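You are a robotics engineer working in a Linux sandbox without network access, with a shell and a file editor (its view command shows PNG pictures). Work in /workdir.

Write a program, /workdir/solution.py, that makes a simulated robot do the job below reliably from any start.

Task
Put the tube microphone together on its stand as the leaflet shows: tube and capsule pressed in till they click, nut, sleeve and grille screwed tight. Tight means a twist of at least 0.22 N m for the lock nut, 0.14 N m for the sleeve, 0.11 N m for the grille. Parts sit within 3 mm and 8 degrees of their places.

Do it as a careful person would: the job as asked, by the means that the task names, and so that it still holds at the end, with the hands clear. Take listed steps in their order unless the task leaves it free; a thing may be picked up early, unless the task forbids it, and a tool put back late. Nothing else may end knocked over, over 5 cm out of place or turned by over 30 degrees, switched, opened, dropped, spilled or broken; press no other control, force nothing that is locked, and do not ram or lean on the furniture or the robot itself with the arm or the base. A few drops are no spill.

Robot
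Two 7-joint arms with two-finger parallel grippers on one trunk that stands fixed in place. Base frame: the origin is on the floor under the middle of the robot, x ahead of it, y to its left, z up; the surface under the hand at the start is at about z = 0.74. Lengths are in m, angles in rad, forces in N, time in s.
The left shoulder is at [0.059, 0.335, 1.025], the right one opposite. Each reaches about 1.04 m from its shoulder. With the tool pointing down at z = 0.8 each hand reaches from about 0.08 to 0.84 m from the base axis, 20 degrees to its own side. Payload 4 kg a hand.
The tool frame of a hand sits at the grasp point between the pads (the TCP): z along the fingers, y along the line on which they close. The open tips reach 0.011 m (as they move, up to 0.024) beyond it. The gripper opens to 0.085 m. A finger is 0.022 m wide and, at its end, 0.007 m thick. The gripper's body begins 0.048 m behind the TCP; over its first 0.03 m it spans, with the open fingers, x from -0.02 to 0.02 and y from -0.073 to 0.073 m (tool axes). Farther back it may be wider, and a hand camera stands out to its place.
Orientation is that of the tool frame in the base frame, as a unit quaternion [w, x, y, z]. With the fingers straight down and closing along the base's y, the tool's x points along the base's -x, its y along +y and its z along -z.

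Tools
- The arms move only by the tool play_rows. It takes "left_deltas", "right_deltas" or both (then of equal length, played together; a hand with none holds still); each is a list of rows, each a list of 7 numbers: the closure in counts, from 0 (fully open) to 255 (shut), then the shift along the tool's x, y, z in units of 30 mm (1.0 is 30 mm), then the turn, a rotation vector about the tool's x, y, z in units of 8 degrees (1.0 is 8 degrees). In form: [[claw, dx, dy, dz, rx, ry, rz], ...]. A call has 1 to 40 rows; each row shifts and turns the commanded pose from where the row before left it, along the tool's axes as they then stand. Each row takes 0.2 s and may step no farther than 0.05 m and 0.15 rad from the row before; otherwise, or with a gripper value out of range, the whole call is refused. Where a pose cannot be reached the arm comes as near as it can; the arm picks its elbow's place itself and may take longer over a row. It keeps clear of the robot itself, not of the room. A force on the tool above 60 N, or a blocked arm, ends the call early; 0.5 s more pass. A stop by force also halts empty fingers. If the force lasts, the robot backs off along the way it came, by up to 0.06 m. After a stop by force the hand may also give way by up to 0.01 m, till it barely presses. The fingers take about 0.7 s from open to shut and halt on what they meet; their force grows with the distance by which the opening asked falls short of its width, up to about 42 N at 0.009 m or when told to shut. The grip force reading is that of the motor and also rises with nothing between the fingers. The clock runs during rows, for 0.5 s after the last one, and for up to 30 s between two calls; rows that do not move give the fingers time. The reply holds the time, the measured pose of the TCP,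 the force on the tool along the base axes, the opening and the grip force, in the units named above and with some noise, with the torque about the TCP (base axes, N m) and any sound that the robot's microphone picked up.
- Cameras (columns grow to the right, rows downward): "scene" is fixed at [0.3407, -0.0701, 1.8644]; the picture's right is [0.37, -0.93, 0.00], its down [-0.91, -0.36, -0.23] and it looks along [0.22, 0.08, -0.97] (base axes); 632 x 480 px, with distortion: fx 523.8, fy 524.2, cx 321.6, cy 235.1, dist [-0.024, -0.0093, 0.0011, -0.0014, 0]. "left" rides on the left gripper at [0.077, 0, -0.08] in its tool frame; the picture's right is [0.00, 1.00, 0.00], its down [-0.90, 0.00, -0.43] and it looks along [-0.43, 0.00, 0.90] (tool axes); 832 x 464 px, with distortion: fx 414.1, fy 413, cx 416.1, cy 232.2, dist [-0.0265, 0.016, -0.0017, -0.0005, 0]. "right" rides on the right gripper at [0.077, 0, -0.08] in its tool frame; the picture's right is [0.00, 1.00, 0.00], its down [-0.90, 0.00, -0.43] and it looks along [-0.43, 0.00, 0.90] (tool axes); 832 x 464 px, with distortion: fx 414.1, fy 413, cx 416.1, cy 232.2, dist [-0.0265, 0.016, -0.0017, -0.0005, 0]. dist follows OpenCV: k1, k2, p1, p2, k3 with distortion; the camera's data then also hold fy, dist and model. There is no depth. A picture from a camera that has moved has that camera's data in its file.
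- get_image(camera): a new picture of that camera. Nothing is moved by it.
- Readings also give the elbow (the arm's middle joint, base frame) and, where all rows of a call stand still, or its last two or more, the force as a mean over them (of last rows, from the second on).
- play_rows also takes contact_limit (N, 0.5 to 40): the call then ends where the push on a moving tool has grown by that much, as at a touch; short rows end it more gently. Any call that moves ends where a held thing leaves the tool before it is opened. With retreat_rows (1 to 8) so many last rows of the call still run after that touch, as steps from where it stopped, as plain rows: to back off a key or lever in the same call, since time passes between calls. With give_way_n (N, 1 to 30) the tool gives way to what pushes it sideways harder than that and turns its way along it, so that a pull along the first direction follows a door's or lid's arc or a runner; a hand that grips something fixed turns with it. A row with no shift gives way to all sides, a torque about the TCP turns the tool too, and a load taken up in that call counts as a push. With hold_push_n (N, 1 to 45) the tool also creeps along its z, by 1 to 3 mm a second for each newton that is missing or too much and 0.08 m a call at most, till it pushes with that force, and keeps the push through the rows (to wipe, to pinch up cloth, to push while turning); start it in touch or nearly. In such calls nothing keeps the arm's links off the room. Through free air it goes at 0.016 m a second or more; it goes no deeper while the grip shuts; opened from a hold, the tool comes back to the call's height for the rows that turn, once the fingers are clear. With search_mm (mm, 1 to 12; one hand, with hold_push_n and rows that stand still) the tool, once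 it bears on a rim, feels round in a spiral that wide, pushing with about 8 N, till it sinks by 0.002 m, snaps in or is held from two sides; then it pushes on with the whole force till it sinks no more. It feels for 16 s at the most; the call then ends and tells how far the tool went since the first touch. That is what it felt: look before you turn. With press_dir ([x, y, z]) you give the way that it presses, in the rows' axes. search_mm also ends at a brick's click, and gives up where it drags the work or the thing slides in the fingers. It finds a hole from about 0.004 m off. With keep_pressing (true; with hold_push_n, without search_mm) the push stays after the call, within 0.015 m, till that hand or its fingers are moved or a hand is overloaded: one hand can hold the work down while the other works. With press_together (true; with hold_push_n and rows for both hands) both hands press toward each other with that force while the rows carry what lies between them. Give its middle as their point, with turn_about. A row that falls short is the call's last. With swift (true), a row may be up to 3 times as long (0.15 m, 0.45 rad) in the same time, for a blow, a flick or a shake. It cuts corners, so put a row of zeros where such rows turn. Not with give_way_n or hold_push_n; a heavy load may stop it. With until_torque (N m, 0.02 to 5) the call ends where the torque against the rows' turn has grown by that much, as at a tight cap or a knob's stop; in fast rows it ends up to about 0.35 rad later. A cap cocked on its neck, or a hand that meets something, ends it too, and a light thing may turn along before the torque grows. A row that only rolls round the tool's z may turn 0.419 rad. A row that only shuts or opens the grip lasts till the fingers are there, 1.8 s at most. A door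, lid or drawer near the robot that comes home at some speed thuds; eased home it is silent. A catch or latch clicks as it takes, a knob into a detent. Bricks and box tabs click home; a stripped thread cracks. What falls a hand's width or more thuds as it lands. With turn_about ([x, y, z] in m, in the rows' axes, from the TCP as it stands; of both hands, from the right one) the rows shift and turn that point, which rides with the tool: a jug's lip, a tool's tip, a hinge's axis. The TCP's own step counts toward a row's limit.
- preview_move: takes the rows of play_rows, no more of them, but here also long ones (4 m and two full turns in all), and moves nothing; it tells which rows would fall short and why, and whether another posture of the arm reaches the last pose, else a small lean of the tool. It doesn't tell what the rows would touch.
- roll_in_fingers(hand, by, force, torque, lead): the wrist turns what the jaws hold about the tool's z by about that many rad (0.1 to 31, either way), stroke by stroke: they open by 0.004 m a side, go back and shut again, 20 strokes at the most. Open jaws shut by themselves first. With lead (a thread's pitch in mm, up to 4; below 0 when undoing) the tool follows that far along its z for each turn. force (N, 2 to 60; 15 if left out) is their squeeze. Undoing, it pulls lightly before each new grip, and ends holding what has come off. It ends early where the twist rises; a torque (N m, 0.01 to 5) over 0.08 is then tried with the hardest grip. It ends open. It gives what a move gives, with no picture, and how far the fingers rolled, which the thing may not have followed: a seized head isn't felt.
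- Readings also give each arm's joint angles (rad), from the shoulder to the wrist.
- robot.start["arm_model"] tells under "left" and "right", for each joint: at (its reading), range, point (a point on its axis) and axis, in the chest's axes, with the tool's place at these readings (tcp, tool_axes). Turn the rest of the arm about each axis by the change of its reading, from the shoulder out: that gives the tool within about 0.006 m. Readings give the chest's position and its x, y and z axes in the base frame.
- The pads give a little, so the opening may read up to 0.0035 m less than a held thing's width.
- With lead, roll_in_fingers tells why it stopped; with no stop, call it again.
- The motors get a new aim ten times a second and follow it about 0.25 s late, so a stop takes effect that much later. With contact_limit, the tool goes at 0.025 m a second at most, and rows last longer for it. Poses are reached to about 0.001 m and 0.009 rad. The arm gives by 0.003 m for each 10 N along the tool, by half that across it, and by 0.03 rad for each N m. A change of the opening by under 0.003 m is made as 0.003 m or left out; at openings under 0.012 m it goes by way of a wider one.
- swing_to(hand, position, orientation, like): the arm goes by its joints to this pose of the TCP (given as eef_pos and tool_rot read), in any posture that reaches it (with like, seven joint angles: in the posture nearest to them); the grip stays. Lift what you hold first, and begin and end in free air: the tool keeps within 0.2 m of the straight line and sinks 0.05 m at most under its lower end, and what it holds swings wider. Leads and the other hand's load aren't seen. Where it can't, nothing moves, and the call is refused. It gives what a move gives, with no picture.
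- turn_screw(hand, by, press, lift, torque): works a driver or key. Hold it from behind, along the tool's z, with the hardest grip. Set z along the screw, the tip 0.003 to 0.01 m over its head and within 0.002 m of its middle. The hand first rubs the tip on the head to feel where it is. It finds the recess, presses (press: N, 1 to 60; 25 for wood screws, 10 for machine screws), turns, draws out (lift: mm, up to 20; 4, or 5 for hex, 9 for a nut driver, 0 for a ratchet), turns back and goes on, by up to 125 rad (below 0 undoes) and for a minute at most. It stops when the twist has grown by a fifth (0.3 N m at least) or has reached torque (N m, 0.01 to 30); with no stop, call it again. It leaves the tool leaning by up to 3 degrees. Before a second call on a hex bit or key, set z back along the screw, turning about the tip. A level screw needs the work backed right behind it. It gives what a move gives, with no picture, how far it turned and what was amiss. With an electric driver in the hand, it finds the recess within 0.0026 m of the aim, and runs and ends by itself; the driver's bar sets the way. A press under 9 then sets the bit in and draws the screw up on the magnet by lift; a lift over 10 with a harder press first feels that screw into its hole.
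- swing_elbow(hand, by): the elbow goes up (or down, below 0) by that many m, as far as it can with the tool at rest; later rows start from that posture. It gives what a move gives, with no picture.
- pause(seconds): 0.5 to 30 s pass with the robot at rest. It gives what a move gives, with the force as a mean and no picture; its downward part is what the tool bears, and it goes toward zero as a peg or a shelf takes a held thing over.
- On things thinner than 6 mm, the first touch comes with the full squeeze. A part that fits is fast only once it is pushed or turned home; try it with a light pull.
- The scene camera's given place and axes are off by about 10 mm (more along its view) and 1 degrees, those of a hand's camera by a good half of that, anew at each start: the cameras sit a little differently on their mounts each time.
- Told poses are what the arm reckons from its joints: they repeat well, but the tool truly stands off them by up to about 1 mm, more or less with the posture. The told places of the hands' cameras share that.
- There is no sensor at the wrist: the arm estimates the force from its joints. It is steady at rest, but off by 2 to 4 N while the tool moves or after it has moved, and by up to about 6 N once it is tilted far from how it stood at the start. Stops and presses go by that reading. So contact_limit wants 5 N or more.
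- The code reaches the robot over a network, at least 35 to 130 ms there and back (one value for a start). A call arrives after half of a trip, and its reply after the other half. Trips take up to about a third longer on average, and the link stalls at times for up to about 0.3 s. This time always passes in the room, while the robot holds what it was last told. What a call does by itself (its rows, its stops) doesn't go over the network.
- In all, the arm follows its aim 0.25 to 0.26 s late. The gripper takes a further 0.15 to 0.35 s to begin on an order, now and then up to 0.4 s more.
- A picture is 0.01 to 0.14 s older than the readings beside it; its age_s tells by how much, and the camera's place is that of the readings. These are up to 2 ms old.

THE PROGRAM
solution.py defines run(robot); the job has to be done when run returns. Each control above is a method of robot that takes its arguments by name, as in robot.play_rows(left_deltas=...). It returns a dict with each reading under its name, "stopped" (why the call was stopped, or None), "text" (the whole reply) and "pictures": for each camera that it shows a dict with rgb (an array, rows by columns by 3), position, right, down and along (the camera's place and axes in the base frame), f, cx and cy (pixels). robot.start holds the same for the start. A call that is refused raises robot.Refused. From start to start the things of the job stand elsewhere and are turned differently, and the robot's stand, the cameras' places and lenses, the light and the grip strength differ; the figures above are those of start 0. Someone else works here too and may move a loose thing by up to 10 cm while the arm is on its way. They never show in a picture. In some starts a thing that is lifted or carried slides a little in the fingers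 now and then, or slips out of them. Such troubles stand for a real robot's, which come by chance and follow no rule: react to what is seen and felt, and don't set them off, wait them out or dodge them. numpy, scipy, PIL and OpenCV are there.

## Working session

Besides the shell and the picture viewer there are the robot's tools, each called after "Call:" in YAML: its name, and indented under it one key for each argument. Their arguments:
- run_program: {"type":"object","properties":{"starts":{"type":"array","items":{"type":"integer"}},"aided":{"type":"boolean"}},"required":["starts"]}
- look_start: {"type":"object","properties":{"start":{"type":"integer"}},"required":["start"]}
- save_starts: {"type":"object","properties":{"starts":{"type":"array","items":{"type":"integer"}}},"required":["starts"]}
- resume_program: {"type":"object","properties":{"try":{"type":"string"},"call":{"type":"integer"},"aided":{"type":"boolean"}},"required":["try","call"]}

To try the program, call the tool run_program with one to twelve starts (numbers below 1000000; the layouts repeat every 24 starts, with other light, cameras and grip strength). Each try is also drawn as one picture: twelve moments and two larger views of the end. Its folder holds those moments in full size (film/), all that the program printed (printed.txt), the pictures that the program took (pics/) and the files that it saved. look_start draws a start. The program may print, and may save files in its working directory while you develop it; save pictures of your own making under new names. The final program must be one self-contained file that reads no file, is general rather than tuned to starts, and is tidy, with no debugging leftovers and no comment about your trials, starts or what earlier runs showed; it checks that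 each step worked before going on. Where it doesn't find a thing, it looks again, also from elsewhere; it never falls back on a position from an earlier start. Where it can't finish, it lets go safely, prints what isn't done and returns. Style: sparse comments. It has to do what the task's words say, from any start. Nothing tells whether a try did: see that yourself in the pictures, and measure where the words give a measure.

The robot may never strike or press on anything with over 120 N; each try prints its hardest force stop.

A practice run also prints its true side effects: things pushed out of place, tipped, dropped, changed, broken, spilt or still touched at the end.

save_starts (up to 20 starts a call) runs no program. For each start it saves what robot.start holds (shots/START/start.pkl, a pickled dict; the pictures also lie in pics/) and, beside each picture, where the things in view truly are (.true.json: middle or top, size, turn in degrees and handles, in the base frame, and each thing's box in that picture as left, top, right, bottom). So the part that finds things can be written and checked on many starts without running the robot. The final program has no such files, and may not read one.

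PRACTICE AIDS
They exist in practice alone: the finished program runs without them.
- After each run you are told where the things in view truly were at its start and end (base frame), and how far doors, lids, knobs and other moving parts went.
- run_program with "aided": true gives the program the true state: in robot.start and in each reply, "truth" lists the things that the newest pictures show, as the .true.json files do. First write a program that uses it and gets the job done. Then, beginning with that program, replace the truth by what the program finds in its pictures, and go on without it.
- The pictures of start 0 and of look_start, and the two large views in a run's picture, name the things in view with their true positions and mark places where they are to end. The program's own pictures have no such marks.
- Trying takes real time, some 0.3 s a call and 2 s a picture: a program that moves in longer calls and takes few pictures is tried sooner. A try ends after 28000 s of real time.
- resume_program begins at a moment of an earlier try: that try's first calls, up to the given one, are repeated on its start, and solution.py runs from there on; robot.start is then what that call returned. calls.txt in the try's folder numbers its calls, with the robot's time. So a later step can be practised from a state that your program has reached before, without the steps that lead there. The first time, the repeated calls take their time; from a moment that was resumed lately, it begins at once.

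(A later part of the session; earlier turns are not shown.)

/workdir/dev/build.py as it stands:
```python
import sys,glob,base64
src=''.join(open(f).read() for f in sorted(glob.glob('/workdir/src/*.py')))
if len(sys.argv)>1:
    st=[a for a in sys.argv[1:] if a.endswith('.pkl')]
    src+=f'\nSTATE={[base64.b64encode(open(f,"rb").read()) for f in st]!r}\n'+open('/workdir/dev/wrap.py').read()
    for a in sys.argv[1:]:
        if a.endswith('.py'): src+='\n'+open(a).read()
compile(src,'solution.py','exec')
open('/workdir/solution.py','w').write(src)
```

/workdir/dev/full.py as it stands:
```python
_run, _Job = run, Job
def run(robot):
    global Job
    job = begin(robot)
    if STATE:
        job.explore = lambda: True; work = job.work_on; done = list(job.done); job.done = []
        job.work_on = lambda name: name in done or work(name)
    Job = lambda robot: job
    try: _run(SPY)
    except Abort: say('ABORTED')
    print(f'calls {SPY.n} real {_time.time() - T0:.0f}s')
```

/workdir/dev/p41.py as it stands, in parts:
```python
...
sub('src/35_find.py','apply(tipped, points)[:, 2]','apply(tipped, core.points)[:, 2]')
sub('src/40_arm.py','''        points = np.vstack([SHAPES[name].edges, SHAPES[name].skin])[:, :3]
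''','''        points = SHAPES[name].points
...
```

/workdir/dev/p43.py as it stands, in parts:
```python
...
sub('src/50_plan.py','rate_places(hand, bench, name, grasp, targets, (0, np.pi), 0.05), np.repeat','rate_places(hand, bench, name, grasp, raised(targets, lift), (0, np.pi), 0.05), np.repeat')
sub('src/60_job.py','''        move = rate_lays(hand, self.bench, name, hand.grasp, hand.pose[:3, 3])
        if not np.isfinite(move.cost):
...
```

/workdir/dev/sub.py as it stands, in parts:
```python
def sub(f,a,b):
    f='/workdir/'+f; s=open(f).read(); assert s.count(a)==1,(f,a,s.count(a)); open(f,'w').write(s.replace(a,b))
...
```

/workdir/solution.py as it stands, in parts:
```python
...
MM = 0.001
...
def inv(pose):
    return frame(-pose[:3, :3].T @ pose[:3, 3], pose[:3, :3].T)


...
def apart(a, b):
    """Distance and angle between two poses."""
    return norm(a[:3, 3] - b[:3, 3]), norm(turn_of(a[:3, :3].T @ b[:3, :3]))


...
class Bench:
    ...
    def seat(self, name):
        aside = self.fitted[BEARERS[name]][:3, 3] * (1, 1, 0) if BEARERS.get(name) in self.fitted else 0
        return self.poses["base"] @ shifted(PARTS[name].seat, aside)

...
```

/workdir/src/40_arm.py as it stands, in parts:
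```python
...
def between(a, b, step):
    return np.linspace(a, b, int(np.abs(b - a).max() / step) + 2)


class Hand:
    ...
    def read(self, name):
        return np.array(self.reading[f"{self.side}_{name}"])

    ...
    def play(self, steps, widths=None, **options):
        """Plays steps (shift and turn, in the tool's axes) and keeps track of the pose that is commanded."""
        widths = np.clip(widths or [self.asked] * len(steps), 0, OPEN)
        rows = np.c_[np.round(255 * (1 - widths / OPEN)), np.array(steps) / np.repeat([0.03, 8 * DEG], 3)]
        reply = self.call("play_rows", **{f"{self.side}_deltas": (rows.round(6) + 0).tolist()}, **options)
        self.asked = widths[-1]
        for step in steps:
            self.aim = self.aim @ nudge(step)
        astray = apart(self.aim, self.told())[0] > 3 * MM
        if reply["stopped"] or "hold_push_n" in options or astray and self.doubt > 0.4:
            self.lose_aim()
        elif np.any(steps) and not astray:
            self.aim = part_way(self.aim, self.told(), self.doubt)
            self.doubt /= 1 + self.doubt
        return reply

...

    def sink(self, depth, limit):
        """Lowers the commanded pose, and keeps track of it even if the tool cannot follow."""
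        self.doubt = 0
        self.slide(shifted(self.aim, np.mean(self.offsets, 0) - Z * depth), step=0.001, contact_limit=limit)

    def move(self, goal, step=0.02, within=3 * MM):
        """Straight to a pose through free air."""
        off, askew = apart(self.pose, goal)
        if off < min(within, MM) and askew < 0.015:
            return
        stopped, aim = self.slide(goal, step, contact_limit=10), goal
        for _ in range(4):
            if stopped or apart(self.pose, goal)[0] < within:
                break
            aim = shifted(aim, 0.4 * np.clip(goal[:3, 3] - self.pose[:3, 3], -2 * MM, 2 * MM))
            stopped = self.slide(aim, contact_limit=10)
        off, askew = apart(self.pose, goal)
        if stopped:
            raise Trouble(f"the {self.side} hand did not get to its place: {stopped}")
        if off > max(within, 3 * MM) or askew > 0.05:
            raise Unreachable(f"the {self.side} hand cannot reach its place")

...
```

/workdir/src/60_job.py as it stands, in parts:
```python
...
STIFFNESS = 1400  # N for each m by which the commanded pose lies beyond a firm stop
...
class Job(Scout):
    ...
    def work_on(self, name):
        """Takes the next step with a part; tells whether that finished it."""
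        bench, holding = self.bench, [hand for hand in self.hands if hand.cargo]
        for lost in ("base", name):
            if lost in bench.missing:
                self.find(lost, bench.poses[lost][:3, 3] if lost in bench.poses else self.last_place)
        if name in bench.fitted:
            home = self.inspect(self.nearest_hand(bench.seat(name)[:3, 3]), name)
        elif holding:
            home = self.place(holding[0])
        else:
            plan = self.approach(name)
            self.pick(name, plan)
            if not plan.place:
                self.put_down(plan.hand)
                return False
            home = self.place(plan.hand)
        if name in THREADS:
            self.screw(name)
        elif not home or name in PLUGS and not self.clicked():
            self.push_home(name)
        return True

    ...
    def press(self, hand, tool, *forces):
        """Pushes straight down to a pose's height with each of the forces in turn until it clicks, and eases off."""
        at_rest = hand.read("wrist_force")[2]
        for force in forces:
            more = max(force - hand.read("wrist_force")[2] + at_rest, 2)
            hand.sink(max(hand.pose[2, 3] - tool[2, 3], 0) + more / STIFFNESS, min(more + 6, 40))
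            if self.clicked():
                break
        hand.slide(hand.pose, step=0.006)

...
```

```bash
cd /workdir/dev; cat > /tmp/p2.py <<'EOF'
import sys; sys.path.insert(0,'/workdir/dev')
from sub import *
sub('src/60_job.py','''            return False
        del bench.fitted[name]
        self.last_place = bench.seat(name)[:3, 3]
''','''            return False
        if name == "ring" and sighting.credible and apart(sighting.pose, bench.seat(name))[0] < 8 * MM:  # cocked on the spigot
            bench.fitted[name] = inv(bench.poses["base"]) @ sighting.pose
            return False
        del bench.fitted[name]
        self.last_place = bench.seat(name)[:3, 3]
''')
between('src/40_arm.py','    def sink(self','    def move(self','''    def sink(self, depth, limit, sway=0.0):
        """Lowers the commanded pose, swaying it round on the way, and keeps track of it even if the tool cannot follow."""
        rows = np.arange(int(np.clip(np.ceil(depth / MM), 1, 38)) + 1)
        path = np.c_[sway * np.cos(rows), sway * np.sin(rows), -depth * rows / rows[-1]]
        path[[0, -1], :2], self.doubt = 0, 0
        self.play([np.r_[step @ self.aim[:3, :3], 0, 0, 0] for step in np.diff(path, axis=0)], contact_limit=limit)

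''')
sub('src/60_job.py','''        at_rest = hand.read("wrist_force")[2]
''','''        at_rest, sway = hand.read("wrist_force")[2], 1.5 * MM * (hand.cargo == "filter")  # so that its foot cannot jam
''')
sub('src/60_job.py','more / STIFFNESS, min(more + 6, 40))','more / STIFFNESS, min(more + 6, 40), sway)')
EOF
python3 /tmp/p2.py; cd ..; python3 dev/build.py dev/full.py; python3 -c "import solution"; grep -n "def sink" -A8 solution.py
```

```text
1148:    def sink(self, depth, limit, sway=0.0):
1149-        """Lowers the commanded pose, swaying it round on the way, and keeps track of it even if the tool cannot follow."""
1150-        rows = np.arange(int(np.clip(np.ceil(depth / MM), 1, 38)) + 1)
1151-        path = np.c_[sway * np.cos(rows), sway * np.sin(rows), -depth * rows / rows[-1]]
1152-        path[[0, -1], :2], self.doubt = 0, 0
1153-        self.play([np.r_[step @ self.aim[:3, :3], 0, 0, 0] for step in np.diff(path, axis=0)], contact_limit=limit)
1154-
1155-    def move(self, goal, step=0.02, within=3 * MM):
1156-        """Straight to a pose through free air."""
```

Call:
run_program:
  starts: [347,357,402,405,410,413]

```text
start 347: the program ran to its end; ended at 1358 s after 494 calls; force stops 0; side effects: none; picture: runs/038_start347/film.png
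truly, at the start (base frame, m): stand base middle [0.614, 0.109, 0.768], turned -92.0 degrees; rubber ring middle [0.763, 0.346, 0.745], turned 19.0 degrees; shock mount middle [0.647, 0.28, 0.751], turned -96.0 degrees; microphone body middle [0.463, 0.403, 0.763], turned -78.0 degrees; pop filter middle [0.669, -0.179, 0.851], turned -67.0 degrees; lock nut middle [0.55, 0.406, 0.749], turned 157.0 degrees; vacuum tube middle [0.471, 0.03, 0.75], turned 139.0 degrees; sleeve middle [0.729, -0.077, 0.763], turned 109.0 degrees; capsule middle [0.486, -0.239, 0.752], turned 48.0 degrees; grille middle [0.611, -0.044, 0.763], turned 42.0 degrees; parts holder middle [0.604, -0.207, 0.752], turned -67.0 degrees
truly, at the end (base frame, m): stand base middle [0.615, 0.109, 0.768], turned -92.0 degrees; shock mount middle [0.618, 0.109, 0.787], turned -92.0 degrees; microphone body middle [0.603, 0.11, 0.803], turned -150.0 degrees; pop filter middle [0.52, 0.482, 0.747], turned 102.0 degrees; lock nut middle [0.667, 0.107, 0.797], turned 77.0 degrees; sleeve middle [0.603, 0.11, 0.861], turned -162.0 degrees; grille middle [0.603, 0.11, 0.925], turned -173.0 degrees
ring: it could not be lifted: stopped in row 7 (left hand): the held thing left the tool; the commanded pose is now the measured one; trying again
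filter: it is not on its seat; trying again
filter: it is not on its seat; trying again
filter: it is not on its seat; trying again
filter: the left arm was stopped: stopped (left hand): the held thing left the tool; the commanded pose is now the measured one; trying again
ABORTED
calls 491 real 1496s

start 357: the program ran to its end; ended at 1212 s after 438 calls; force stops 0; side effects: none; picture: runs/038_start357/film.png
truly, at the start (base frame, m): stand base middle [0.489, 0.108, 0.768], turned -98.0 degrees; rubber ring middle [0.646, 0.142, 0.745], turned -135.0 degrees; shock mount middle [0.711, 0.309, 0.751], turned 11.0 degrees; microphone body middle [0.585, 0.406, 0.763], turned 62.0 degrees; pop filter middle [0.758, -0.163, 0.851], turned -101.0 degrees; lock nut middle [0.666, 0.5, 0.749], turned -85.0 degrees; vacuum tube middle [0.517, -0.109, 0.75], turned -18.0 degrees; sleeve middle [0.75, 0.007, 0.763], turned -179.0 degrees; capsule middle [0.515, -0.046, 0.752], turned -15.0 degrees; grille middle [0.767, -0.276, 0.763], turned 51.0 degrees; parts holder middle [0.689, -0.15, 0.752], turned -101.0 degrees
truly, at the end (base frame, m): stand base middle [0.49, 0.108, 0.768], turned -98.0 degrees; shock mount middle [0.492, 0.107, 0.787], turned -98.0 degrees; microphone body middle [0.477, 0.109, 0.803], turned -22.0 degrees; pop filter middle [0.416, 0.118, 0.865], turned -98.0 degrees; lock nut middle [0.541, 0.101, 0.797], turned -161.0 degrees; sleeve middle [0.477, 0.109, 0.861], turned -108.0 degrees; grille middle [0.477, 0.109, 0.925], turned -128.0 degrees
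ring: the fingers did not shut on it; trying again
body: it is not where it was; trying again
grille: it does not go onto its seat; trying again
The microphone is assembled.
calls 431 real 1294s

start 402: the program ran to its end; ended at 1018 s after 330 calls; force stops 0; side effects: none; picture: runs/038_start402/film.png
truly, at the start (base frame, m): stand base middle [0.481, 0.146, 0.768], turned 90.0 degrees; rubber ring middle [0.583, 0.335, 0.745], turned -36.0 degrees; shock mount middle [0.707, 0.264, 0.751], turned -177.0 degrees; microphone body middle [0.722, 0.466, 0.763], turned 0.0 degrees; pop filter middle [0.639, -0.171, 0.851], turned -77.0 degrees; lock nut middle [0.493, 0.519, 0.749], turned 47.0 degrees; vacuum tube middle [0.456, -0.269, 0.75], turned -164.0 degrees; sleeve middle [0.632, 0.02, 0.763], turned -127.0 degrees; capsule middle [0.716, 0.094, 0.752], turned 42.0 degrees; grille middle [0.44, -0.028, 0.763], turned 126.0 degrees; parts holder middle [0.571, -0.187, 0.752], turned -77.0 degrees
truly, at the end (base frame, m): stand base middle [0.482, 0.146, 0.768], turned 90.0 degrees; shock mount middle [0.479, 0.146, 0.787], turned 89.0 degrees; microphone body middle [0.495, 0.146, 0.803], turned -163.0 degrees; pop filter middle [0.556, 0.147, 0.865], turned -90.0 degrees; lock nut middle [0.43, 0.146, 0.797], turned -51.0 degrees; sleeve middle [0.495, 0.146, 0.861], turned 174.0 degrees; grille middle [0.495, 0.146, 0.925], turned 25.0 degrees
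The microphone is assembled.
calls 329 real 1107s

start 405: the program ran to its end; ended at 1059 s after 368 calls; force stops 0; side effects: none; picture: runs/038_start405/film.png
truly, at the start (base frame, m): stand base middle [0.489, 0.108, 0.768], turned -98.0 degrees; rubber ring middle [0.646, 0.142, 0.745], turned -135.0 degrees; shock mount middle [0.711, 0.309, 0.751], turned 11.0 degrees; microphone body middle [0.585, 0.406, 0.763], turned 62.0 degrees; pop filter middle [0.758, -0.163, 0.851], turned -101.0 degrees; lock nut middle [0.666, 0.5, 0.749], turned -85.0 degrees; vacuum tube middle [0.517, -0.109, 0.75], turned -18.0 degrees; sleeve middle [0.75, 0.007, 0.763], turned -179.0 degrees; capsule middle [0.515, -0.046, 0.752], turned -15.0 degrees; grille middle [0.767, -0.276, 0.763], turned 51.0 degrees; parts holder middle [0.689, -0.15, 0.752], turned -101.0 degrees
truly, at the end (base frame, m): stand base middle [0.49, 0.108, 0.768], turned -98.0 degrees; shock mount middle [0.492, 0.108, 0.787], turned -98.0 degrees; microphone body middle [0.477, 0.11, 0.803], turned 3.0 degrees; pop filter middle [0.416, 0.119, 0.865], turned -98.0 degrees; lock nut middle [0.541, 0.101, 0.797], turned -28.0 degrees; sleeve middle [0.477, 0.11, 0.861], turned -101.0 degrees; grille middle [0.477, 0.11, 0.925], turned -82.0 degrees
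body: it is not where it was; trying again
The microphone is assembled.
calls 364 real 1125s

start 410: the program ran to its end; ended at 1158 s after 398 calls; force stops 0; side effects: none; picture: runs/038_start410/film.png
truly, at the start (base frame, m): stand base middle [0.514, 0.235, 0.768], turned 13.0 degrees; rubber ring middle [0.667, 0.165, 0.745], turned 131.0 degrees; shock mount middle [0.705, 0.322, 0.751], turned 91.0 degrees; microphone body middle [0.634, 0.458, 0.763], turned -159.0 degrees; pop filter middle [0.698, -0.111, 0.851], turned -97.0 degrees; lock nut middle [0.725, 0.087, 0.749], turned -62.0 degrees; vacuum tube middle [0.531, -0.041, 0.75], turned -17.0 degrees; sleeve middle [0.658, -0.006, 0.763], turned 1.0 degrees; capsule middle [0.464, -0.045, 0.752], turned 45.0 degrees; grille middle [0.493, -0.237, 0.763], turned 123.0 degrees; parts holder middle [0.628, -0.103, 0.752], turned -97.0 degrees
truly, at the end (base frame, m): stand base middle [0.514, 0.235, 0.768], turned 13.0 degrees; shock mount middle [0.514, 0.237, 0.787], turned 13.0 degrees; microphone body middle [0.518, 0.222, 0.803], turned 90.0 degrees; pop filter middle [0.532, 0.16, 0.865], turned 13.0 degrees; lock nut middle [0.503, 0.285, 0.797], turned 22.0 degrees; sleeve middle [0.518, 0.222, 0.861], turned -134.0 degrees; grille middle [0.518, 0.222, 0.925], turned -123.0 degrees
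sleeve: it could not be lifted: stopped in row 5 (left hand): the held thing left the tool; the commanded pose is now the measured one; trying again
The microphone is assembled.
calls 394 real 1236s

start 413: the program ran to its end; ended at 1108 s after 401 calls; force stops 0; side effects: none; picture: runs/038_start413/film.png
truly, at the start (base frame, m): stand base middle [0.71, 0.147, 0.768], turned 95.0 degrees; rubber ring middle [0.73, 0.342, 0.745], turned 74.0 degrees; shock mount middle [0.486, 0.39, 0.751], turned -53.0 degrees; microphone body middle [0.535, 0.221, 0.763], turned 131.0 degrees; pop filter middle [0.861, -0.139, 0.851], turned -91.0 degrees; lock nut middle [0.696, 0.508, 0.749], turned -61.0 degrees; vacuum tube middle [0.507, 0.157, 0.75], turned 5.0 degrees; sleeve middle [0.7, -0.001, 0.763], turned -13.0 degrees; capsule middle [0.524, -0.115, 0.752], turned 159.0 degrees; grille middle [0.549, 0.041, 0.763], turned -54.0 degrees
truly, at the end (base frame, m): stand base middle [0.711, 0.147, 0.768], turned 95.0 degrees; shock mount middle [0.709, 0.147, 0.787], turned 95.0 degrees; microphone body middle [0.725, 0.149, 0.803], turned 112.0 degrees; pop filter middle [0.785, 0.154, 0.865], turned -85.0 degrees; lock nut middle [0.659, 0.143, 0.797], turned -31.0 degrees; sleeve middle [0.725, 0.149, 0.861], turned -147.0 degrees; grille middle [0.725, 0.149, 0.925], turned -147.0 degrees
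ring: the left hand did not get to its place: stopped in row 3 (left hand): the held thing left the tool; the commanded pose is now the measured one; trying again
The microphone is assembled.
calls 401 real 1206s
```

```bash
cd /workdir; for r in 038_start347; do echo "### $r"; awk '/== filter/{f=1} f' runs/$r/log.txt | grep -v "get_image\|swing_to" | sed -E 's/play_rows //; s/ T=\[[^]]*\]//; s/ +/ /g' | cut -c1-210 | head -130; done
```

```text
### 038_start347
 == filter real 1099s
 plan filter 1.2 left (75, 0) direct open 36 3s
#348 1 rows claw 147 sum [0. 0. 0. 0. 0. 0.] t=1003.5 pos=[0.6022, 0.1089, 0.9882] F=[1.0, 0.2, -1.6] w=0.0356 g=0.1
 spot holder [ 670. -178.5 740. ] z=[0. 0. 1.] hx=23.4 moved [ 1.1 -0. -0.1] 0.1 sup 0.36 col 0.95 [0.36]
 spot filter in holder True 0.49
 plan filter -0.0 left (75, 0) direct open 36 1s
#356 3 rows claw 147 sum [-0.02 -0.08 1.36 0.04 0.03 0.06] contact_limit=10 t=1018.8 pos=[0.6358, -0.1392, 0.8507] F=[1.9, -1.9, -2.0] w=0.0356 g=0.1
 spot holder [ 669.7 -178.5 740. ] z=[0. 0. 1.] hx=23.5 moved [-0.3 0. -0. ] 0.1 sup 0.22 col 0.96 [0.22]
 spot filter in holder True 0.07
#358 4 rows claw 147 sum [-0. 0.01 1.33 0.01 -0. -0. ] contact_limit=8 t=1021.3 pos=[0.661, -0.1691, 0.8416] F=[3.6, -1.0, -3.2] w=0.0356 g=0.0
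#359 1 rows claw 255 sum [0. 0. 0. 0. 0. 0.] t=1022.6 pos=[0.6607, -0.1691, 0.8413] F=[3.4, -0.4, -3.7] w=0.0129 g=44.5
#360 7 rows claw 255 sum [ 1.61 0.02 -0.42 0.03 -0.02 -0.03] contact_limit=30 t=1025.2 pos=[0.6603, -0.1692, 0.8914] F=[3.1, -1.7, -3.4] w=0.0129 g=44.9
 held filter slid [-0.1 0.4 -0.4] turned [ 0. 0. -0.1] sup [0.25 0.2 ]
 base moved [ 2.2 0.6 -0.3] -0.03 sup [0.46 0.51] 
 held filter slid [-0.4 -0.1 0.3] turned [-0. -0. 0.] sup [0.31 0.33]
 base moved [0.1 0.3 0.1] 0.04 sup [0.35 0.1 ] 
#368 3 rows claw 255 sum [-0.88 -0. 0.23 0.01 0. -0. ] contact_limit=10 t=1038.8 pos=[0.5394, 0.1223, 0.8886] F=[2.6, -1.3, -0.6] w=0.0129 g=45.2
 held filter slid [0.1 0. 0.1] turned [-0. -0. -0.] sup [0.28 0.22]
 base moved [-0. 0.7 0.2] 0.21 sup [0.26 0.21] 
#370 1 rows claw 255 sum [-0.29 -0. 0.06 0.03 0. -0.01] contact_limit=10 t=1040.8 pos=[0.539, 0.123, 0.8796] F=[3.7, -0.4, -1.1] w=0.0129 g=44.5
#371 21 rows claw 255 sum [-1. -0. 0.27 0. 0. 0. ] contact_limit=6 t=1043.5 pos=[0.5392, 0.1233, 0.8694] F=[3.3, -0.4, -0.9] w=0.0129 g=45.3 | ["stopped in row 10 (left hand): the force on the tool changed by a
 lowered filter 14.9
#372 30 rows claw 255 sum [-0.94 -0. 0.26 0. 0. 0. ] contact_limit=26.0 t=1050.3 pos=[0.5389, 0.1237, 0.8549] F=[4.1, 0.0, -1.2] w=0.0129 g=44.8 | ["stopped in row 30 (left hand): the force on the tool changed 
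#373 1 rows claw 255 sum [0. 0. 0. 0. 0. 0.] t=1051.1 pos=[0.5389, 0.1237, 0.8549] F=[4.2, -0.5, -2.0] w=0.0129 g=44.5
#374 1 rows claw 177 sum [0. 0. 0. 0. 0. 0.] t=1052.3 pos=[0.5389, 0.1237, 0.8549] F=[4.5, -0.4, -2.0] w=0.026 g=0.1
#375 3 rows claw 177 sum [ 0. 0. -1.67 0. 0. 0. ] contact_limit=10 t=1054.8 pos=[0.5255, 0.1705, 0.8667] F=[3.7, -1.3, -1.7] w=0.026 g=0.0
 base moved [-0. -0.4 -0. ] 0.26 sup [0.31 0.35] 
 seated filter [ 0.2 -0.1 -0.6] z=[-0.002 -0. 1. ] hx=-3.1 sup 0.14 col 0.98 2 False
 seated filter [ 0.1 5.6 -2.7] z=[ 0.005 -0.001 1. ] hx=2.2 sup 0.19 col 0.98 2 True
 RECOVER it is not on its seat
#387 3 rows claw 177 sum [-0.01 -0. -1.66 0. -0.04 0.01] contact_limit=15 t=1083.2 pos=[0.4728, -0.0086, 0.9212] F=[-3.4, -1.6, 0.3] w=0.026 g=0.1
#388 pause seconds=0.5 t=1084.2
 == filter real 1177s
 plan filter 0.3 left (75, 0) direct open 36 0s
#389 1 rows claw 147 sum [0. 0. 0. 0. 0. 0.] t=1085.7 pos=[0.4729, -0.0085, 0.9216] F=[-3.2, -1.7, 0.2] w=0.0361 g=0.0
 hunt filter [747.8 693.5 746. ] z=[ 0.937 -0.35 0. ] hx=104.8 sup 0.05 col 0.98 NO
 spot filter [541.6 112.2 755.3] z=[ 0.001 -0. 1. ] hx=-0.8 moved [-1.5 -3.5 1.3] 1.7 sup 0.35 col 0.98 [0.35]
 plan filter -0.2 left (75, 0) direct open 36 0s
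#392 2 rows claw 147 sum [ 0. -0.05 1.2 -0.21 0.01 0.02] contact_limit=10 t=1096.2 pos=[0.5114, 0.0714, 0.8631] F=[-1.8, -2.6, -1.0] w=0.0361 g=0.1
 spot filter [541.2 111.4 756.2] z=[-0.002 -0.001 1. ] hx=-1.0 moved [-0.4 -0.8 0.9] 0.3 sup 0.23 col 0.98 [0.23]
#394 4 rows claw 147 sum [ 0.02 -0.01 1.29 -0.03 0.02 -0.01] contact_limit=8 t=1098.5 pos=[0.5332, 0.1024, 0.8533] F=[-2.5, -2.8, -0.9] w=0.0361 g=0.0
#395 1 rows claw 255 sum [0. 0. 0. 0. 0. 0.] t=1099.9 pos=[0.5333, 0.1016, 0.853] F=[-2.1, -1.8, -0.9] w=0.0129 g=45.1
#396 7 rows claw 255 sum [ 1.59 0.01 -0.42 0.02 0.03 -0.01] contact_limit=30 t=1102.4 pos=[0.5326, 0.1022, 0.9027] F=[-1.9, -1.1, -2.4] w=0.0123 g=44.8
 held filter slid [ 0.2 -0. -0.3] turned [ 0. 0. -0.1] sup [0.26 0.27]
 base moved [-1.8 0.6 -0.2] -0.18 sup [0.24 0.27] 
 held filter slid [ 0.1 -0. -0.1] turned [ 0. -0. -0.] sup [0.2 0.22]
 base moved [-0.1 0. -0. ] -0.26 sup [0.24 0.17] 
#401 3 rows claw 255 sum [-0.91 -0.01 0.25 -0.03 0. 0.01] contact_limit=10 t=1109.0 pos=[0.5334, 0.1025, 0.8858] F=[-2.5, -1.3, -2.0] w=0.0123 g=44.7
#402 1 rows claw 255 sum [ 0.01 0.01 -0.01 0. 0. 0. ] contact_limit=10 t=1109.7 pos=[0.5336, 0.1019, 0.8876] F=[-2.8, -1.6, -2.4] w=0.0123 g=44.6
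 held filter slid [-0.1 0. 0.1] turned [ 0. 0. -0.] sup [0.21 0.25]
 base moved [ 0.1 -0. -0.1] -0.15 sup [0.24 0.29] 
#404 1 rows claw 255 sum [-0.3 -0.01 0.09 -0.02 -0. 0.01] contact_limit=10 t=1111.9 pos=[0.5335, 0.1021, 0.8776] F=[-1.8, -1.0, -1.2] w=0.0123 g=44.5
#405 21 rows claw 255 sum [-1. 0. 0.26 0. 0. 0. ] contact_limit=6 t=1114.7 pos=[0.533, 0.1022, 0.8673] F=[-2.3, -2.7, -0.2] w=0.0123 g=44.6 | ["stopped in row 11 (left hand): the force on the tool changed by as
 lowered filter 14.4
#406 29 rows claw 255 sum [-0.92 -0. 0.24 0. 0. 0. ] contact_limit=26.0 t=1121.2 pos=[0.533, 0.102, 0.853] F=[-3.5, -1.6, 0.1] w=0.0129 g=44.6 | ["stopped in row 29 (left hand): the force on the tool changed by
#407 1 rows claw 255 sum [0. 0. 0. 0. 0. 0.] t=1122.0 pos=[0.533, 0.102, 0.853] F=[-3.3, -1.7, 0.0] w=0.0123 g=44.5
#408 1 rows claw 177 sum [0. 0. 0. 0. 0. 0.] t=1123.1 pos=[0.533, 0.102, 0.853] F=[-3.2, -1.7, -0.5] w=0.026 g=0.0
#409 3 rows claw 177 sum [ 0. 0. -1.67 0. 0. 0. ] contact_limit=10 t=1125.7 pos=[0.5042, 0.0629, 0.8654] F=[-1.9, -0.8, -0.9] w=0.026 g=0.0
 base moved [-0.7 -0.1 -0. ] 0.3 sup [0.31 0.36] 
 seated filter [0. 0.2 0.2] z=[0. 0.001 1. ] hx=0.1 sup 0.19 col 0.98 2 False
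 seated filter [ 2.5 4.3 -2.1] z=[-0.005 -0.005 1. ] hx=1.1 sup 0.26 col 0.97 2 True
 RECOVER it is not on its seat
#419 3 rows claw 177 sum [-0.01 0.01 -1.67 0.03 0.02 0.01] contact_limit=15 t=1150.6 pos=[0.5689, 0.2458, 0.9264] F=[2.9, 0.0, -0.3] w=0.026 g=0.1
#420 pause seconds=0.5 t=1151.6
 == filter real 1241s
 plan filter 0.5 left (75, 0) direct open 26 0s
 hunt filter [ 634.4 -413.9 746. ] z=[-0.152 0.988 -0. ] hx=71.2 sup 0.26 col 0.75
 spot filter [543.3 110.1 756.8] z=[-0.002 0.003 1. ] hx=-1.6 moved [ 0.2 -5. 2.5] 1.1 sup 0.48 col 0.88 [0.48]
 plan filter -0.1 left (75, 0) direct open 26 0s
#423 3 rows claw 177 sum [ 0.1 0.24 1.45 0.78 0.05 -0.24] contact_limit=10 t=1161.8 pos=[0.5326, 0.1612, 0.864] F=[4.2, 0.8, -0.9] w=0.026 g=0.1
 spot filter [543. 111.1 757.1] z=[-0.002 0.004 1. ] hx=-1.4 moved [-0.4 1. 0.3] 0.2 sup 0.49 col 0.91 [0.49]
#425 4 rows claw 177 sum [-0. 0.01 1.29 0.02 0.01 -0.01] contact_limit=8 t=1164.1 pos=[0.5392, 0.1237, 0.8537] F=[3.3, 0.7, -1.0] w=0.026 g=0.0
#426 1 rows claw 177 sum [0. 0. 0. 0. 0. 0.] contact_limit=10 t=1164.9 pos=[0.5393, 0.1242, 0.854] F=[3.3, 0.9, -1.1] w=0.026 g=0.0
#427 1 rows claw 255 sum [0. 0. 0. 0. 0. 0.] t=1166.5 pos=[0.5393, 0.1242, 0.8541] F=[3.1, 0.8, -1.0] w=0.0129 g=44.7
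#428 7 rows claw 255 sum [ 1.6 0.01 -0.42 0. 0.02 0. ] contact_limit=30 t=1169.0 pos=[0.5393, 0.1239, 0.9042] F=[2.7, -0.3, -2.4] w=0.0123 g=44.9
 held filter slid [ 0.6 0.5 -1.3] turned [-0.3 -0.5 -0. ] sup [0.15 0.13]
 base moved [ 2.7 -1.3 0. ] -0.2 sup [0.48 0.52] 
 held filter slid [-0.1 -0.2 0.1] turned [ 0. -0. 0.1] sup [0.2 0.21]
 base moved [0.1 0.1 0.1] -0.08 sup [0.32 0.09] 
#435 3 rows claw 255 sum [-0.9 0. 0.22 -0.01 0. -0.01] contact_limit=10 t=1178.2 pos=[0.5411, 0.1227, 0.887] F=[2.6, 0.0, -0.8] w=0.0123 g=44.8
 held filter slid [ 0.1 0.1 -0.1] turned [ 0. -0. -0.] sup [0.2 0.19]
 base moved [0.1 0.8 0.1] 0.46 sup [0.25 0.24] 
#437 1 rows claw 255 sum [-0.29 -0. 0.07 0.06 0. -0.01] contact_limit=10 t=1180.3 pos=[0.5399, 0.1225, 0.8779] F=[3.3, 0.6, -1.0] w=0.0123 g=44.6
#438 1 rows claw 255 sum [-0. -0.01 -0. 0. 0. 0. ] contact_limit=10 t=1181.0 pos=[0.5402, 0.1226, 0.8778] F=[3.2, 0.6, -1.1] w=0.0123 g=44.7
#439 21 rows claw 255 sum [-1. 0.01 0.26 0. 0. 0. ] contact_limit=6 t=1182.7 pos=[0.5413, 0.1227, 0.876] F=[3.1, 0.4, -1.3] w=0.0123 g=44.6 | ["stopped in row 5 (left hand): the force on the tool changed by as 
 lowered filter 23.4
 held filter slid [ 0.2 0.1 -0. ] turned [-0. -0. -0.] sup [0.22 0.21]
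#441 20 rows claw 255 sum [-0.96 0.02 0.23 0.01 0.01 -0.01] contact_limit=9 t=1184.8 pos=[0.5412, 0.123, 0.876] F=[3.6, 0.6, -0.4] w=0.0123 g=44.7 | ["stopped in row 5 (left hand): the force on the tool changed
 lowered filter 23.5
#442 3 rows claw 255 sum [0. 0. 0. 0. 0. 0.] hold_push_n=9 press_dir=[-0.968, 0.003, 0.249] search_mm=4 t=1190.3 pos=[0.5412, 0.1272, 0.8667] F=[3.1, -0.2, -1.6] w=0.0129 g=45.5 | ['the left tool went since the
#443 29 rows claw 255 sum [-0.92 -0.02 0.22 0. 0. 0. ] contact_limit=26.0 t=1196.2 pos=[0.5412, 0.127, 0.8538] F=[2.9, -0.7, 0.2] w=0.0129 g=44.7 | ["stopped in row 27 (left hand): the force on the tool changed
#444 1 rows claw 255 sum [0. 0. 0. 0. 0. 0.] t=1197.0 pos=[0.5412, 0.1269, 0.8538] F=[3.1, -0.5, -0.2] w=0.0129 g=44.1
#445 1 rows claw 177 sum [0. 0. 0. 0. 0. 0.] t=1198.1 pos=[0.5412, 0.1269, 0.8538] F=[3.2, -0.9, -0.7] w=0.026 g=0.0
#446 3 rows claw 177 sum [ 0. 0. -1.66 0.01 -0.01 -0. ] contact_limit=10 t=1200.7 pos=[0.5323, 0.1748, 0.8646] F=[3.0, -1.3, -1.4] w=0.026 g=0.0
 base moved [-0.2 -0.4 0.1] -0.24 sup [0.26 0.3 ] 
 seated filter [ 0.5 0. -1.4] z=[0. 0.002 1. ] hx=2.4 sup 0.12 col 0.98 2 False
 seated filter [ 0.4 6.1 -1.8] z=[0.008 0.008 1. ] hx=0.7 sup 0.23 col 0.97 2 True
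 RECOVER it is not on its seat
#458 3 rows claw 177 sum [ 0. 0.01 -1.66 0.01 0.01 0.01] contact_limit=15 t=1232.7 pos=[0.4733, -0.0097, 0.9214] F=[-3.0, -0.8, -1.4] w=0.026 g=0.1
#459 pause seconds=0.5 t=1233.7
 == filter real 1323s
 plan filter 0.3 left (75, 0) direct open 36 0s
#460 1 rows claw 147 sum [0. 0. 0. 0. 0. 0.] t=1235.2 pos=[0.4734, -0.0094, 0.9215] F=[-2.9, -0.5, -1.5] w=0.0361 g=0.0
 hunt filter [824.8 358.5 746. ] z=[-0.826 -0.563 -0. ] hx=-162.2 sup 0.06 col 0.98 NO
 spot filter [541.5 111.7 755.6] z=[0.016 0.03 0.999] hx=-2.5 moved [-2.1 -4.6 0.7] 2.1 sup 0.34 col 0.98 [0.34]
 plan filter -0.2 left (75, 0) direct open 36 0s
#463 2 rows claw 147 sum [ 0.05 0.04 1.24 0.11 -0.17 -0.07] contact_limit=10 t=1245.8 pos=[0.515, 0.0721, 0.865] F=[-1.7, -2.1, -0.2] w=0.0364 g=0.2
 spot filter [541.2 110.8 756.6] z=[0.012 0.029 1. ] hx=-2.5 moved [-0.3 -0.9 1. ] 0.3 sup 0.32 col 0.98 [0.32]
#465 4 rows claw 147 sum [ 0.02 -0. 1.28 -0.01 0.02 -0.02] contact_limit=8 t=1248.2 pos=[0.5354, 0.1041, 0.8538] F=[-2.1, -1.4, -0.2] w=0.0361 g=0.1
#466 1 rows claw 255 sum [0. 0. 0. 0. 0. 0.] t=1249.5 pos=[0.5349, 0.1042, 0.8537] F=[-2.8, -2.4, -0.4] w=0.0129 g=45.2
#467 7 rows claw 255 sum [ 1.58 -0.01 -0.46 0. -0. 0.04] contact_limit=30 t=1252.0 pos=[0.5356, 0.1039, 0.9038] F=[-2.0, -1.2, -2.7] w=0.0129 g=44.7
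 held filter slid [ 0.2 -0.2 -0.2] turned [0.1 0. 0. ] sup [0.31 0.29]
 base moved [-1.8 1.3 -0.3] -0.1 sup [0.25 0.29] 
 held filter slid [-0.1 0.2 -0.1] turned [-0. 0. -0.1] sup [0.23 0.2 ]
 base moved [0. 0. 0.] 0.0 sup [0.23 0.02] GONE
#472 2 rows claw 255 sum [ 1.29 0. -0.33 0.01 0. -0.01] contact_limit=10 t=1259.3 pos=[0.5348, 0.1022, 0.9549] F=[-3.6, -2.6, -1.8] w=0.0129 g=44.8
 hunt base [603.1 109.6 739.8] z=[-0. 0. 1.] hx=-1.9 sup 0.51 col 0.96
 RECOVER the left arm was stopped: stopped (left hand): the held thing left the tool; the commanded pose is now the measured one
 ABORTED
```

View /workdir/runs/038_start347/film.png

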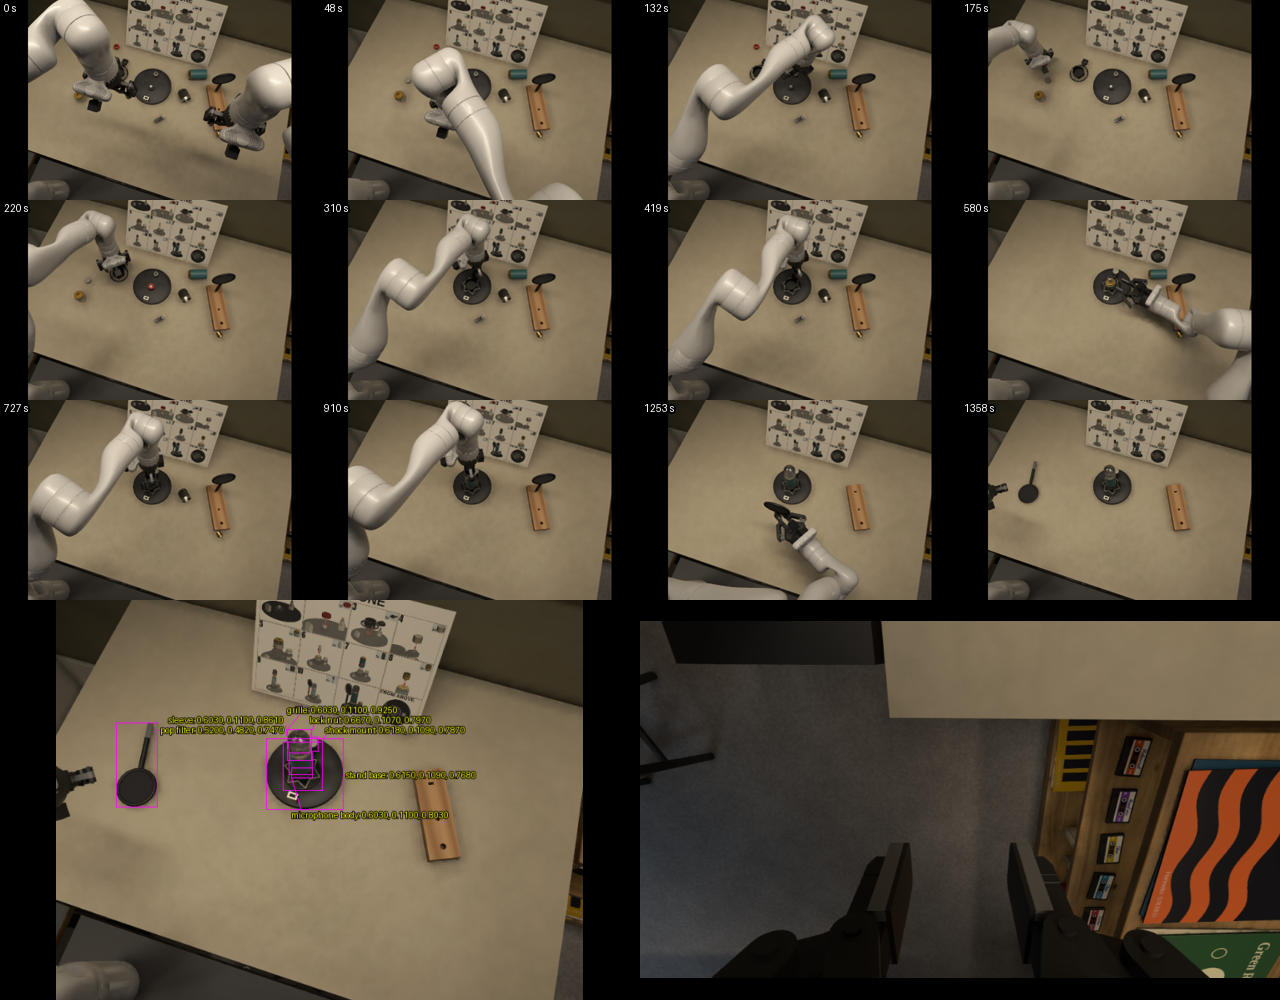

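```bash
cd /workdir; grep calibrate runs/038_start347/log.txt; ls runs/038_start347 | grep -i "seated_filter"; cat dev/ovs.py; awk '/^#375 /{f=1} /^#388 /{f=0} f' runs/038_start347/log.txt | cut -c1-150; for r in runs/038*; do echo $r; grep -E "seated filter|lowered filter" $r/log.txt; done
```

```text
  calibrate [-0.2 -5.1  0.5] [ 0.59 -0.71  0.81] [601.6 108.4 739.9] z=[ 0. -0.  1.] hx=-2.2 [0.49 0.67]
  calibrate [-0.2  0.8 -0.1] [-0.02  0.19  0.01] [602.  109.2 740.3] z=[0. 0. 1.] hx=-2.2 [0.53 0.51]
  calibrate [-0.6  0.6 -0. ] [-0.13  0.34 -0.07] [602.1 109.9 740.4] z=[-0.  0.  1.] hx=-1.9 [0.65 0.51]
  calibrate [-0.8 -5.2  0.7] [ 0.61 -0.65  0.39] [601.3 108.8 739.8] z=[0. 0. 1.] hx=-1.8 [0.59 0.47]
ov_386_111_seated_filter.jpg
ov_386_112_seated_filter.jpg
ov_418_122_seated_filter.jpg
ov_418_123_seated_filter.jpg
ov_457_134_seated_filter.jpg
ov_457_135_seated_filter.jpg
import sys,glob,re,cv2,numpy as np
# ovs.py RUN regex [first call] [count] [cols] [size]
d=glob.glob(f'/workdir/runs/{sys.argv[1]}')[0]; a=sys.argv
lo=int(a[3]) if len(a)>3 else 0; n=int(a[4]) if len(a)>4 else 8; c=int(a[5]) if len(a)>5 else 4; sz=int(a[6]) if len(a)>6 else 320
F=[f for f in sorted(glob.glob(d+'/ov_*.jpg')) if re.search(a[2],f.split('/')[-1]) and int(f.split('/')[-1].split('_')[1])>=lo][:n]
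I=[cv2.resize(cv2.imread(f),(sz,sz),interpolation=cv2.INTER_AREA) for f in F]; I+=[I[0]*0]*(-len(I)%c)
cv2.imwrite('/workdir/pics/a.png',np.vstack([np.hstack(I[i:i+c]) for i in range(0,len(I),c)]))
#375 play_rows 3 rows claw 177 sum [ 0.    0.   -1.67  0.    0.    0.  ] contact_limit=10 t=1054.8 pos=[0.5255, 0.1705, 0.8667] F=[3.7, -1.3, -1.7] T=
#376 get_image left
#377 swing_to left t=1056.7 pos=[0.4645, 0.1858, 0.8871] F=[3.3, -0.4, -1.8] T=[-0.22, 0.44, -0.49] w=0.026 g=0.0
#378 swing_to left t=1058.3 pos=[0.5252, 0.1994, 0.9082] F=[2.8, -0.2, -2.6] T=[-0.38, 0.38, -0.46] w=0.026 g=0.1
#379 get_image left
#380 swing_to left t=1063.5 pos=[0.6456, 0.8664, 1.1752] F=[-0.4, -3.6, -1.9] T=[-0.27, 0.59, 0.62] w=0.026 g=0.1
#381 swing_to left t=1065.0 pos=[0.5517, 0.9665, 1.2411] F=[-1.1, -3.5, -1.1] T=[-0.31, 0.84, 0.5] w=0.026 g=0.0
#382 swing_to left t=1070.6 pos=[0.6473, 0.2997, 1.1545] F=[-2.2, -2.7, -0.5] T=[-0.32, 1.13, 0.14] w=0.026 g=0.0
#383 swing_to left t=1072.4 pos=[0.5601, 0.1935, 1.0918] F=[-2.3, -1.9, -0.3] T=[0.05, 0.76, 0.13] w=0.026 g=0.1
#384 swing_to left t=1074.9 pos=[0.4173, 0.1128, 0.9138] F=[-2.2, -1.4, -0.3] T=[0.1, 0.45, -0.1] w=0.026 g=0.0
#385 swing_to left t=1076.5 pos=[0.4966, 0.032, 0.9047] F=[-2.7, -1.5, -0.7] T=[0.02, 0.46, -0.15] w=0.026 g=0.1
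#386 get_image left
  base moved [-0.  -0.4 -0. ] 0.26 sup [0.31 0.35]  
  seated filter [ 0.2 -0.1 -0.6] z=[-0.002 -0.     1.   ] hx=-3.1 sup 0.14 col 0.98 2 False
  seated filter [ 0.1  5.6 -2.7] z=[ 0.005 -0.001  1.   ] hx=2.2 sup 0.19 col 0.98 2 True
  RECOVER it is not on its seat
#387 play_rows 3 rows claw 177 sum [-0.01 -0.   -1.66  0.   -0.04  0.01] contact_limit=15 t=1083.2 pos=[0.4728, -0.0086, 0.9212] F=[-3.4, -1.6, 0.3] T
runs/038_start347
  lowered filter 14.9
  seated filter [ 0.2 -0.1 -0.6] z=[-0.002 -0.     1.   ] hx=-3.1 sup 0.14 col 0.98 2 False
  seated filter [ 0.1  5.6 -2.7] z=[ 0.005 -0.001  1.   ] hx=2.2 sup 0.19 col 0.98 2 True
  lowered filter 14.4
  seated filter [0.  0.2 0.2] z=[0.    0.001 1.   ] hx=0.1 sup 0.19 col 0.98 2 False
  seated filter [ 2.5  4.3 -2.1] z=[-0.005 -0.005  1.   ] hx=1.1 sup 0.26 col 0.97 2 True
  lowered filter 23.4
  lowered filter 23.5
  seated filter [ 0.5  0.  -1.4] z=[0.    0.002 1.   ] hx=2.4 sup 0.12 col 0.98 2 False
  seated filter [ 0.4  6.1 -1.8] z=[0.008 0.008 1.   ] hx=0.7 sup 0.23 col 0.97 2 True
runs/038_start357
  lowered filter 14.5
  seated filter [-0.   0.4 -0.1] z=[-0.002  0.006  1.   ] hx=0.2 sup 0.31 col 0.98 2 False
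  seated filter [ 0.   0.8 -0.4] z=[-0.003  0.005  1.   ] hx=0.3 sup 0.34 col 0.98 2 True
runs/038_start402
  lowered filter 14.6
  seated filter [-0.7  0.8 -0.5] z=[0.004 0.004 1.   ] hx=-0.2 sup 0.32 col 0.98 2 False
  seated filter [-0.5  1.9 -0.4] z=[ 0.004 -0.002  1.   ] hx=-0.3 sup 0.35 col 0.98 2 True
runs/038_start405
  lowered filter 15.0
  seated filter [-0.   0.7 -0.9] z=[-0.004  0.003  1.   ] hx=0.3 sup 0.34 col 0.99 2 False
  seated filter [ 0.2  1.  -1.2] z=[-0.006  0.004  1.   ] hx=0.5 sup 0.41 col 0.99 2 True
runs/038_start410
  lowered filter 22.2
  lowered filter 21.7
  seated filter [-0.3  0.3 -0. ] z=[-0.005  0.002  1.   ] hx=3.4 sup 0.12 col 0.98 2 False
  seated filter [-2.   2.2  2. ] z=[-0.005 -0.002  1.   ] hx=2.1 sup 0.17 col 0.99 2 True
runs/038_start413
  lowered filter 12.9
  seated filter [-0.1  0.2  1.9] z=[0.    0.003 1.   ] hx=-0.0 sup 0.52 col 0.98 2 False
  seated filter [-0.1  0.2  1.8] z=[0.    0.003 1.   ] hx=-0.0 sup 0.51 col 0.98 2 True
```

```bash
cd /workdir; cat dev/t18.py; cat dev/t52.py | head -40; ls runs/038_start347/pics | tail -50 | tr '\n' ' '
```

```text
from common import *
def fingers(v,w):
    half,tip=w/2,fingertip(w)
    hand=Solids.one(frame((0,0,-0.063)),(0.02,half/2+0.052,0.015))
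    for side in (1,-1):
        hand += Solids.one(frame((0, side * (half + 0.0035), tip - 0.0188)), (0.011, 0.0035, 0.0188))
        hand += Solids.one(frame((0, side * (half + 0.008), tip - 0.027)), (0.008, 0.007, 0.014))
        hand += Solids.one(frame((0, side * (half + 0.018), tip - 0.052)), (0.016, 0.019, 0.014))
    return hand.at(v.tool)
def load(r,tag):
    s=pickle.load(open(sorted(glob.glob(f'{rundir(r)}/state_*{tag}*.pkl'))[0],'rb')); b=Bench(); vars(b).update(s['bench']); return b,{h['side']:h for h in s['hands']}
def hview(r,n,H,w=None):
    side=[l.split()[2] for l in open(rundir(r)+'/log.txt') if l.startswith(f'#{n} ')][0]
    v=runview(r,n,H[side]['mount']); v.table=H[side]['table']
    if w is not None: v.blockers=fingers(v,w)
    return v
def save(ims,c,name='a'):
    ims=ims+[ims[0]*0]*(-len(ims)%c); cv2.imwrite(f'/workdir/pics/{name}.png',np.vstack([np.hstack(ims[k:k+c]) for k in range(0,len(ims),c)])[...,::-1])
if __name__=='__main__':
    b,H=load('025_start36','mount'); ims=[]
    for n in (65,67,69,72):
        v=hview('025_start36',n,H,0.054)
        im=(255*(np.clip(v.raw,0,255)/255.)**0.5).astype(np.uint8)[130:464,170:620]
        ims.append(cv2.resize(im,None,fx=2,fy=2,interpolation=cv2.INTER_CUBIC))
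    save(ims,2)
from t18 import *
def crop(r,n,p,half,size=400,g=0.7):
    b,H=load(r,'ring'); v=hview(r,n,H); uv=v.pixels(np.array(p)); z=size/2/half
    return cv2.warpAffine((255*(v.raw/255.)**g).astype(np.uint8),np.array([[z,0,-z*(uv[0]-half)],[0,z,-z*(uv[1]-half)]],float),(size,size),flags=cv2.INTER_CUBIC)
def calls(r,a,b): return [n for n in (int(l.split()[0][1:]) for l in open(rundir(r)+'/log.txt') if l.startswith('#') and 'get_image' in l) if a<=n<=b]
if __name__=='__main__':
    print(calls('029_start247',70,106),calls('029_start263',172,190))
    ims=[crop('029_start247',n,(0.483,-0.003,0.75),70) for n in calls('029_start247',70,106) if n in (79,95) or n>102][:4]
    ims+=[crop('029_start263',n,(0.597,-0.091,0.75),100) for n in calls('029_start263',172,190)][:4]
    save(ims,4)
437_left.json 437_left.png 439_left.json 439_left.png 444_left.json 444_left.png 446_left.json 446_left.png 449_left.json 449_left.png 456_left.json 456_left.png 460_left.json 460_left.png 465_left.json 465_left.png 469_left.json 469_left.png 471_left.json 471_left.png 478_left.json 478_left.png 481_left.json 481_left.png 483_left.json 483_left.png 487_left.json 487_left.png 495_left.json 495_left.png 498_left.json 498_left.png 505_left.json 505_left.png 510_left.json 510_left.png 512_left.json 512_left.png 518_left.json 518_left.png 520_left.json 520_left.png 532_right.json 532_right.png 534_right.json 534_right.png 538_right.json 538_right.png 541_right.json 541_right.png 
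```

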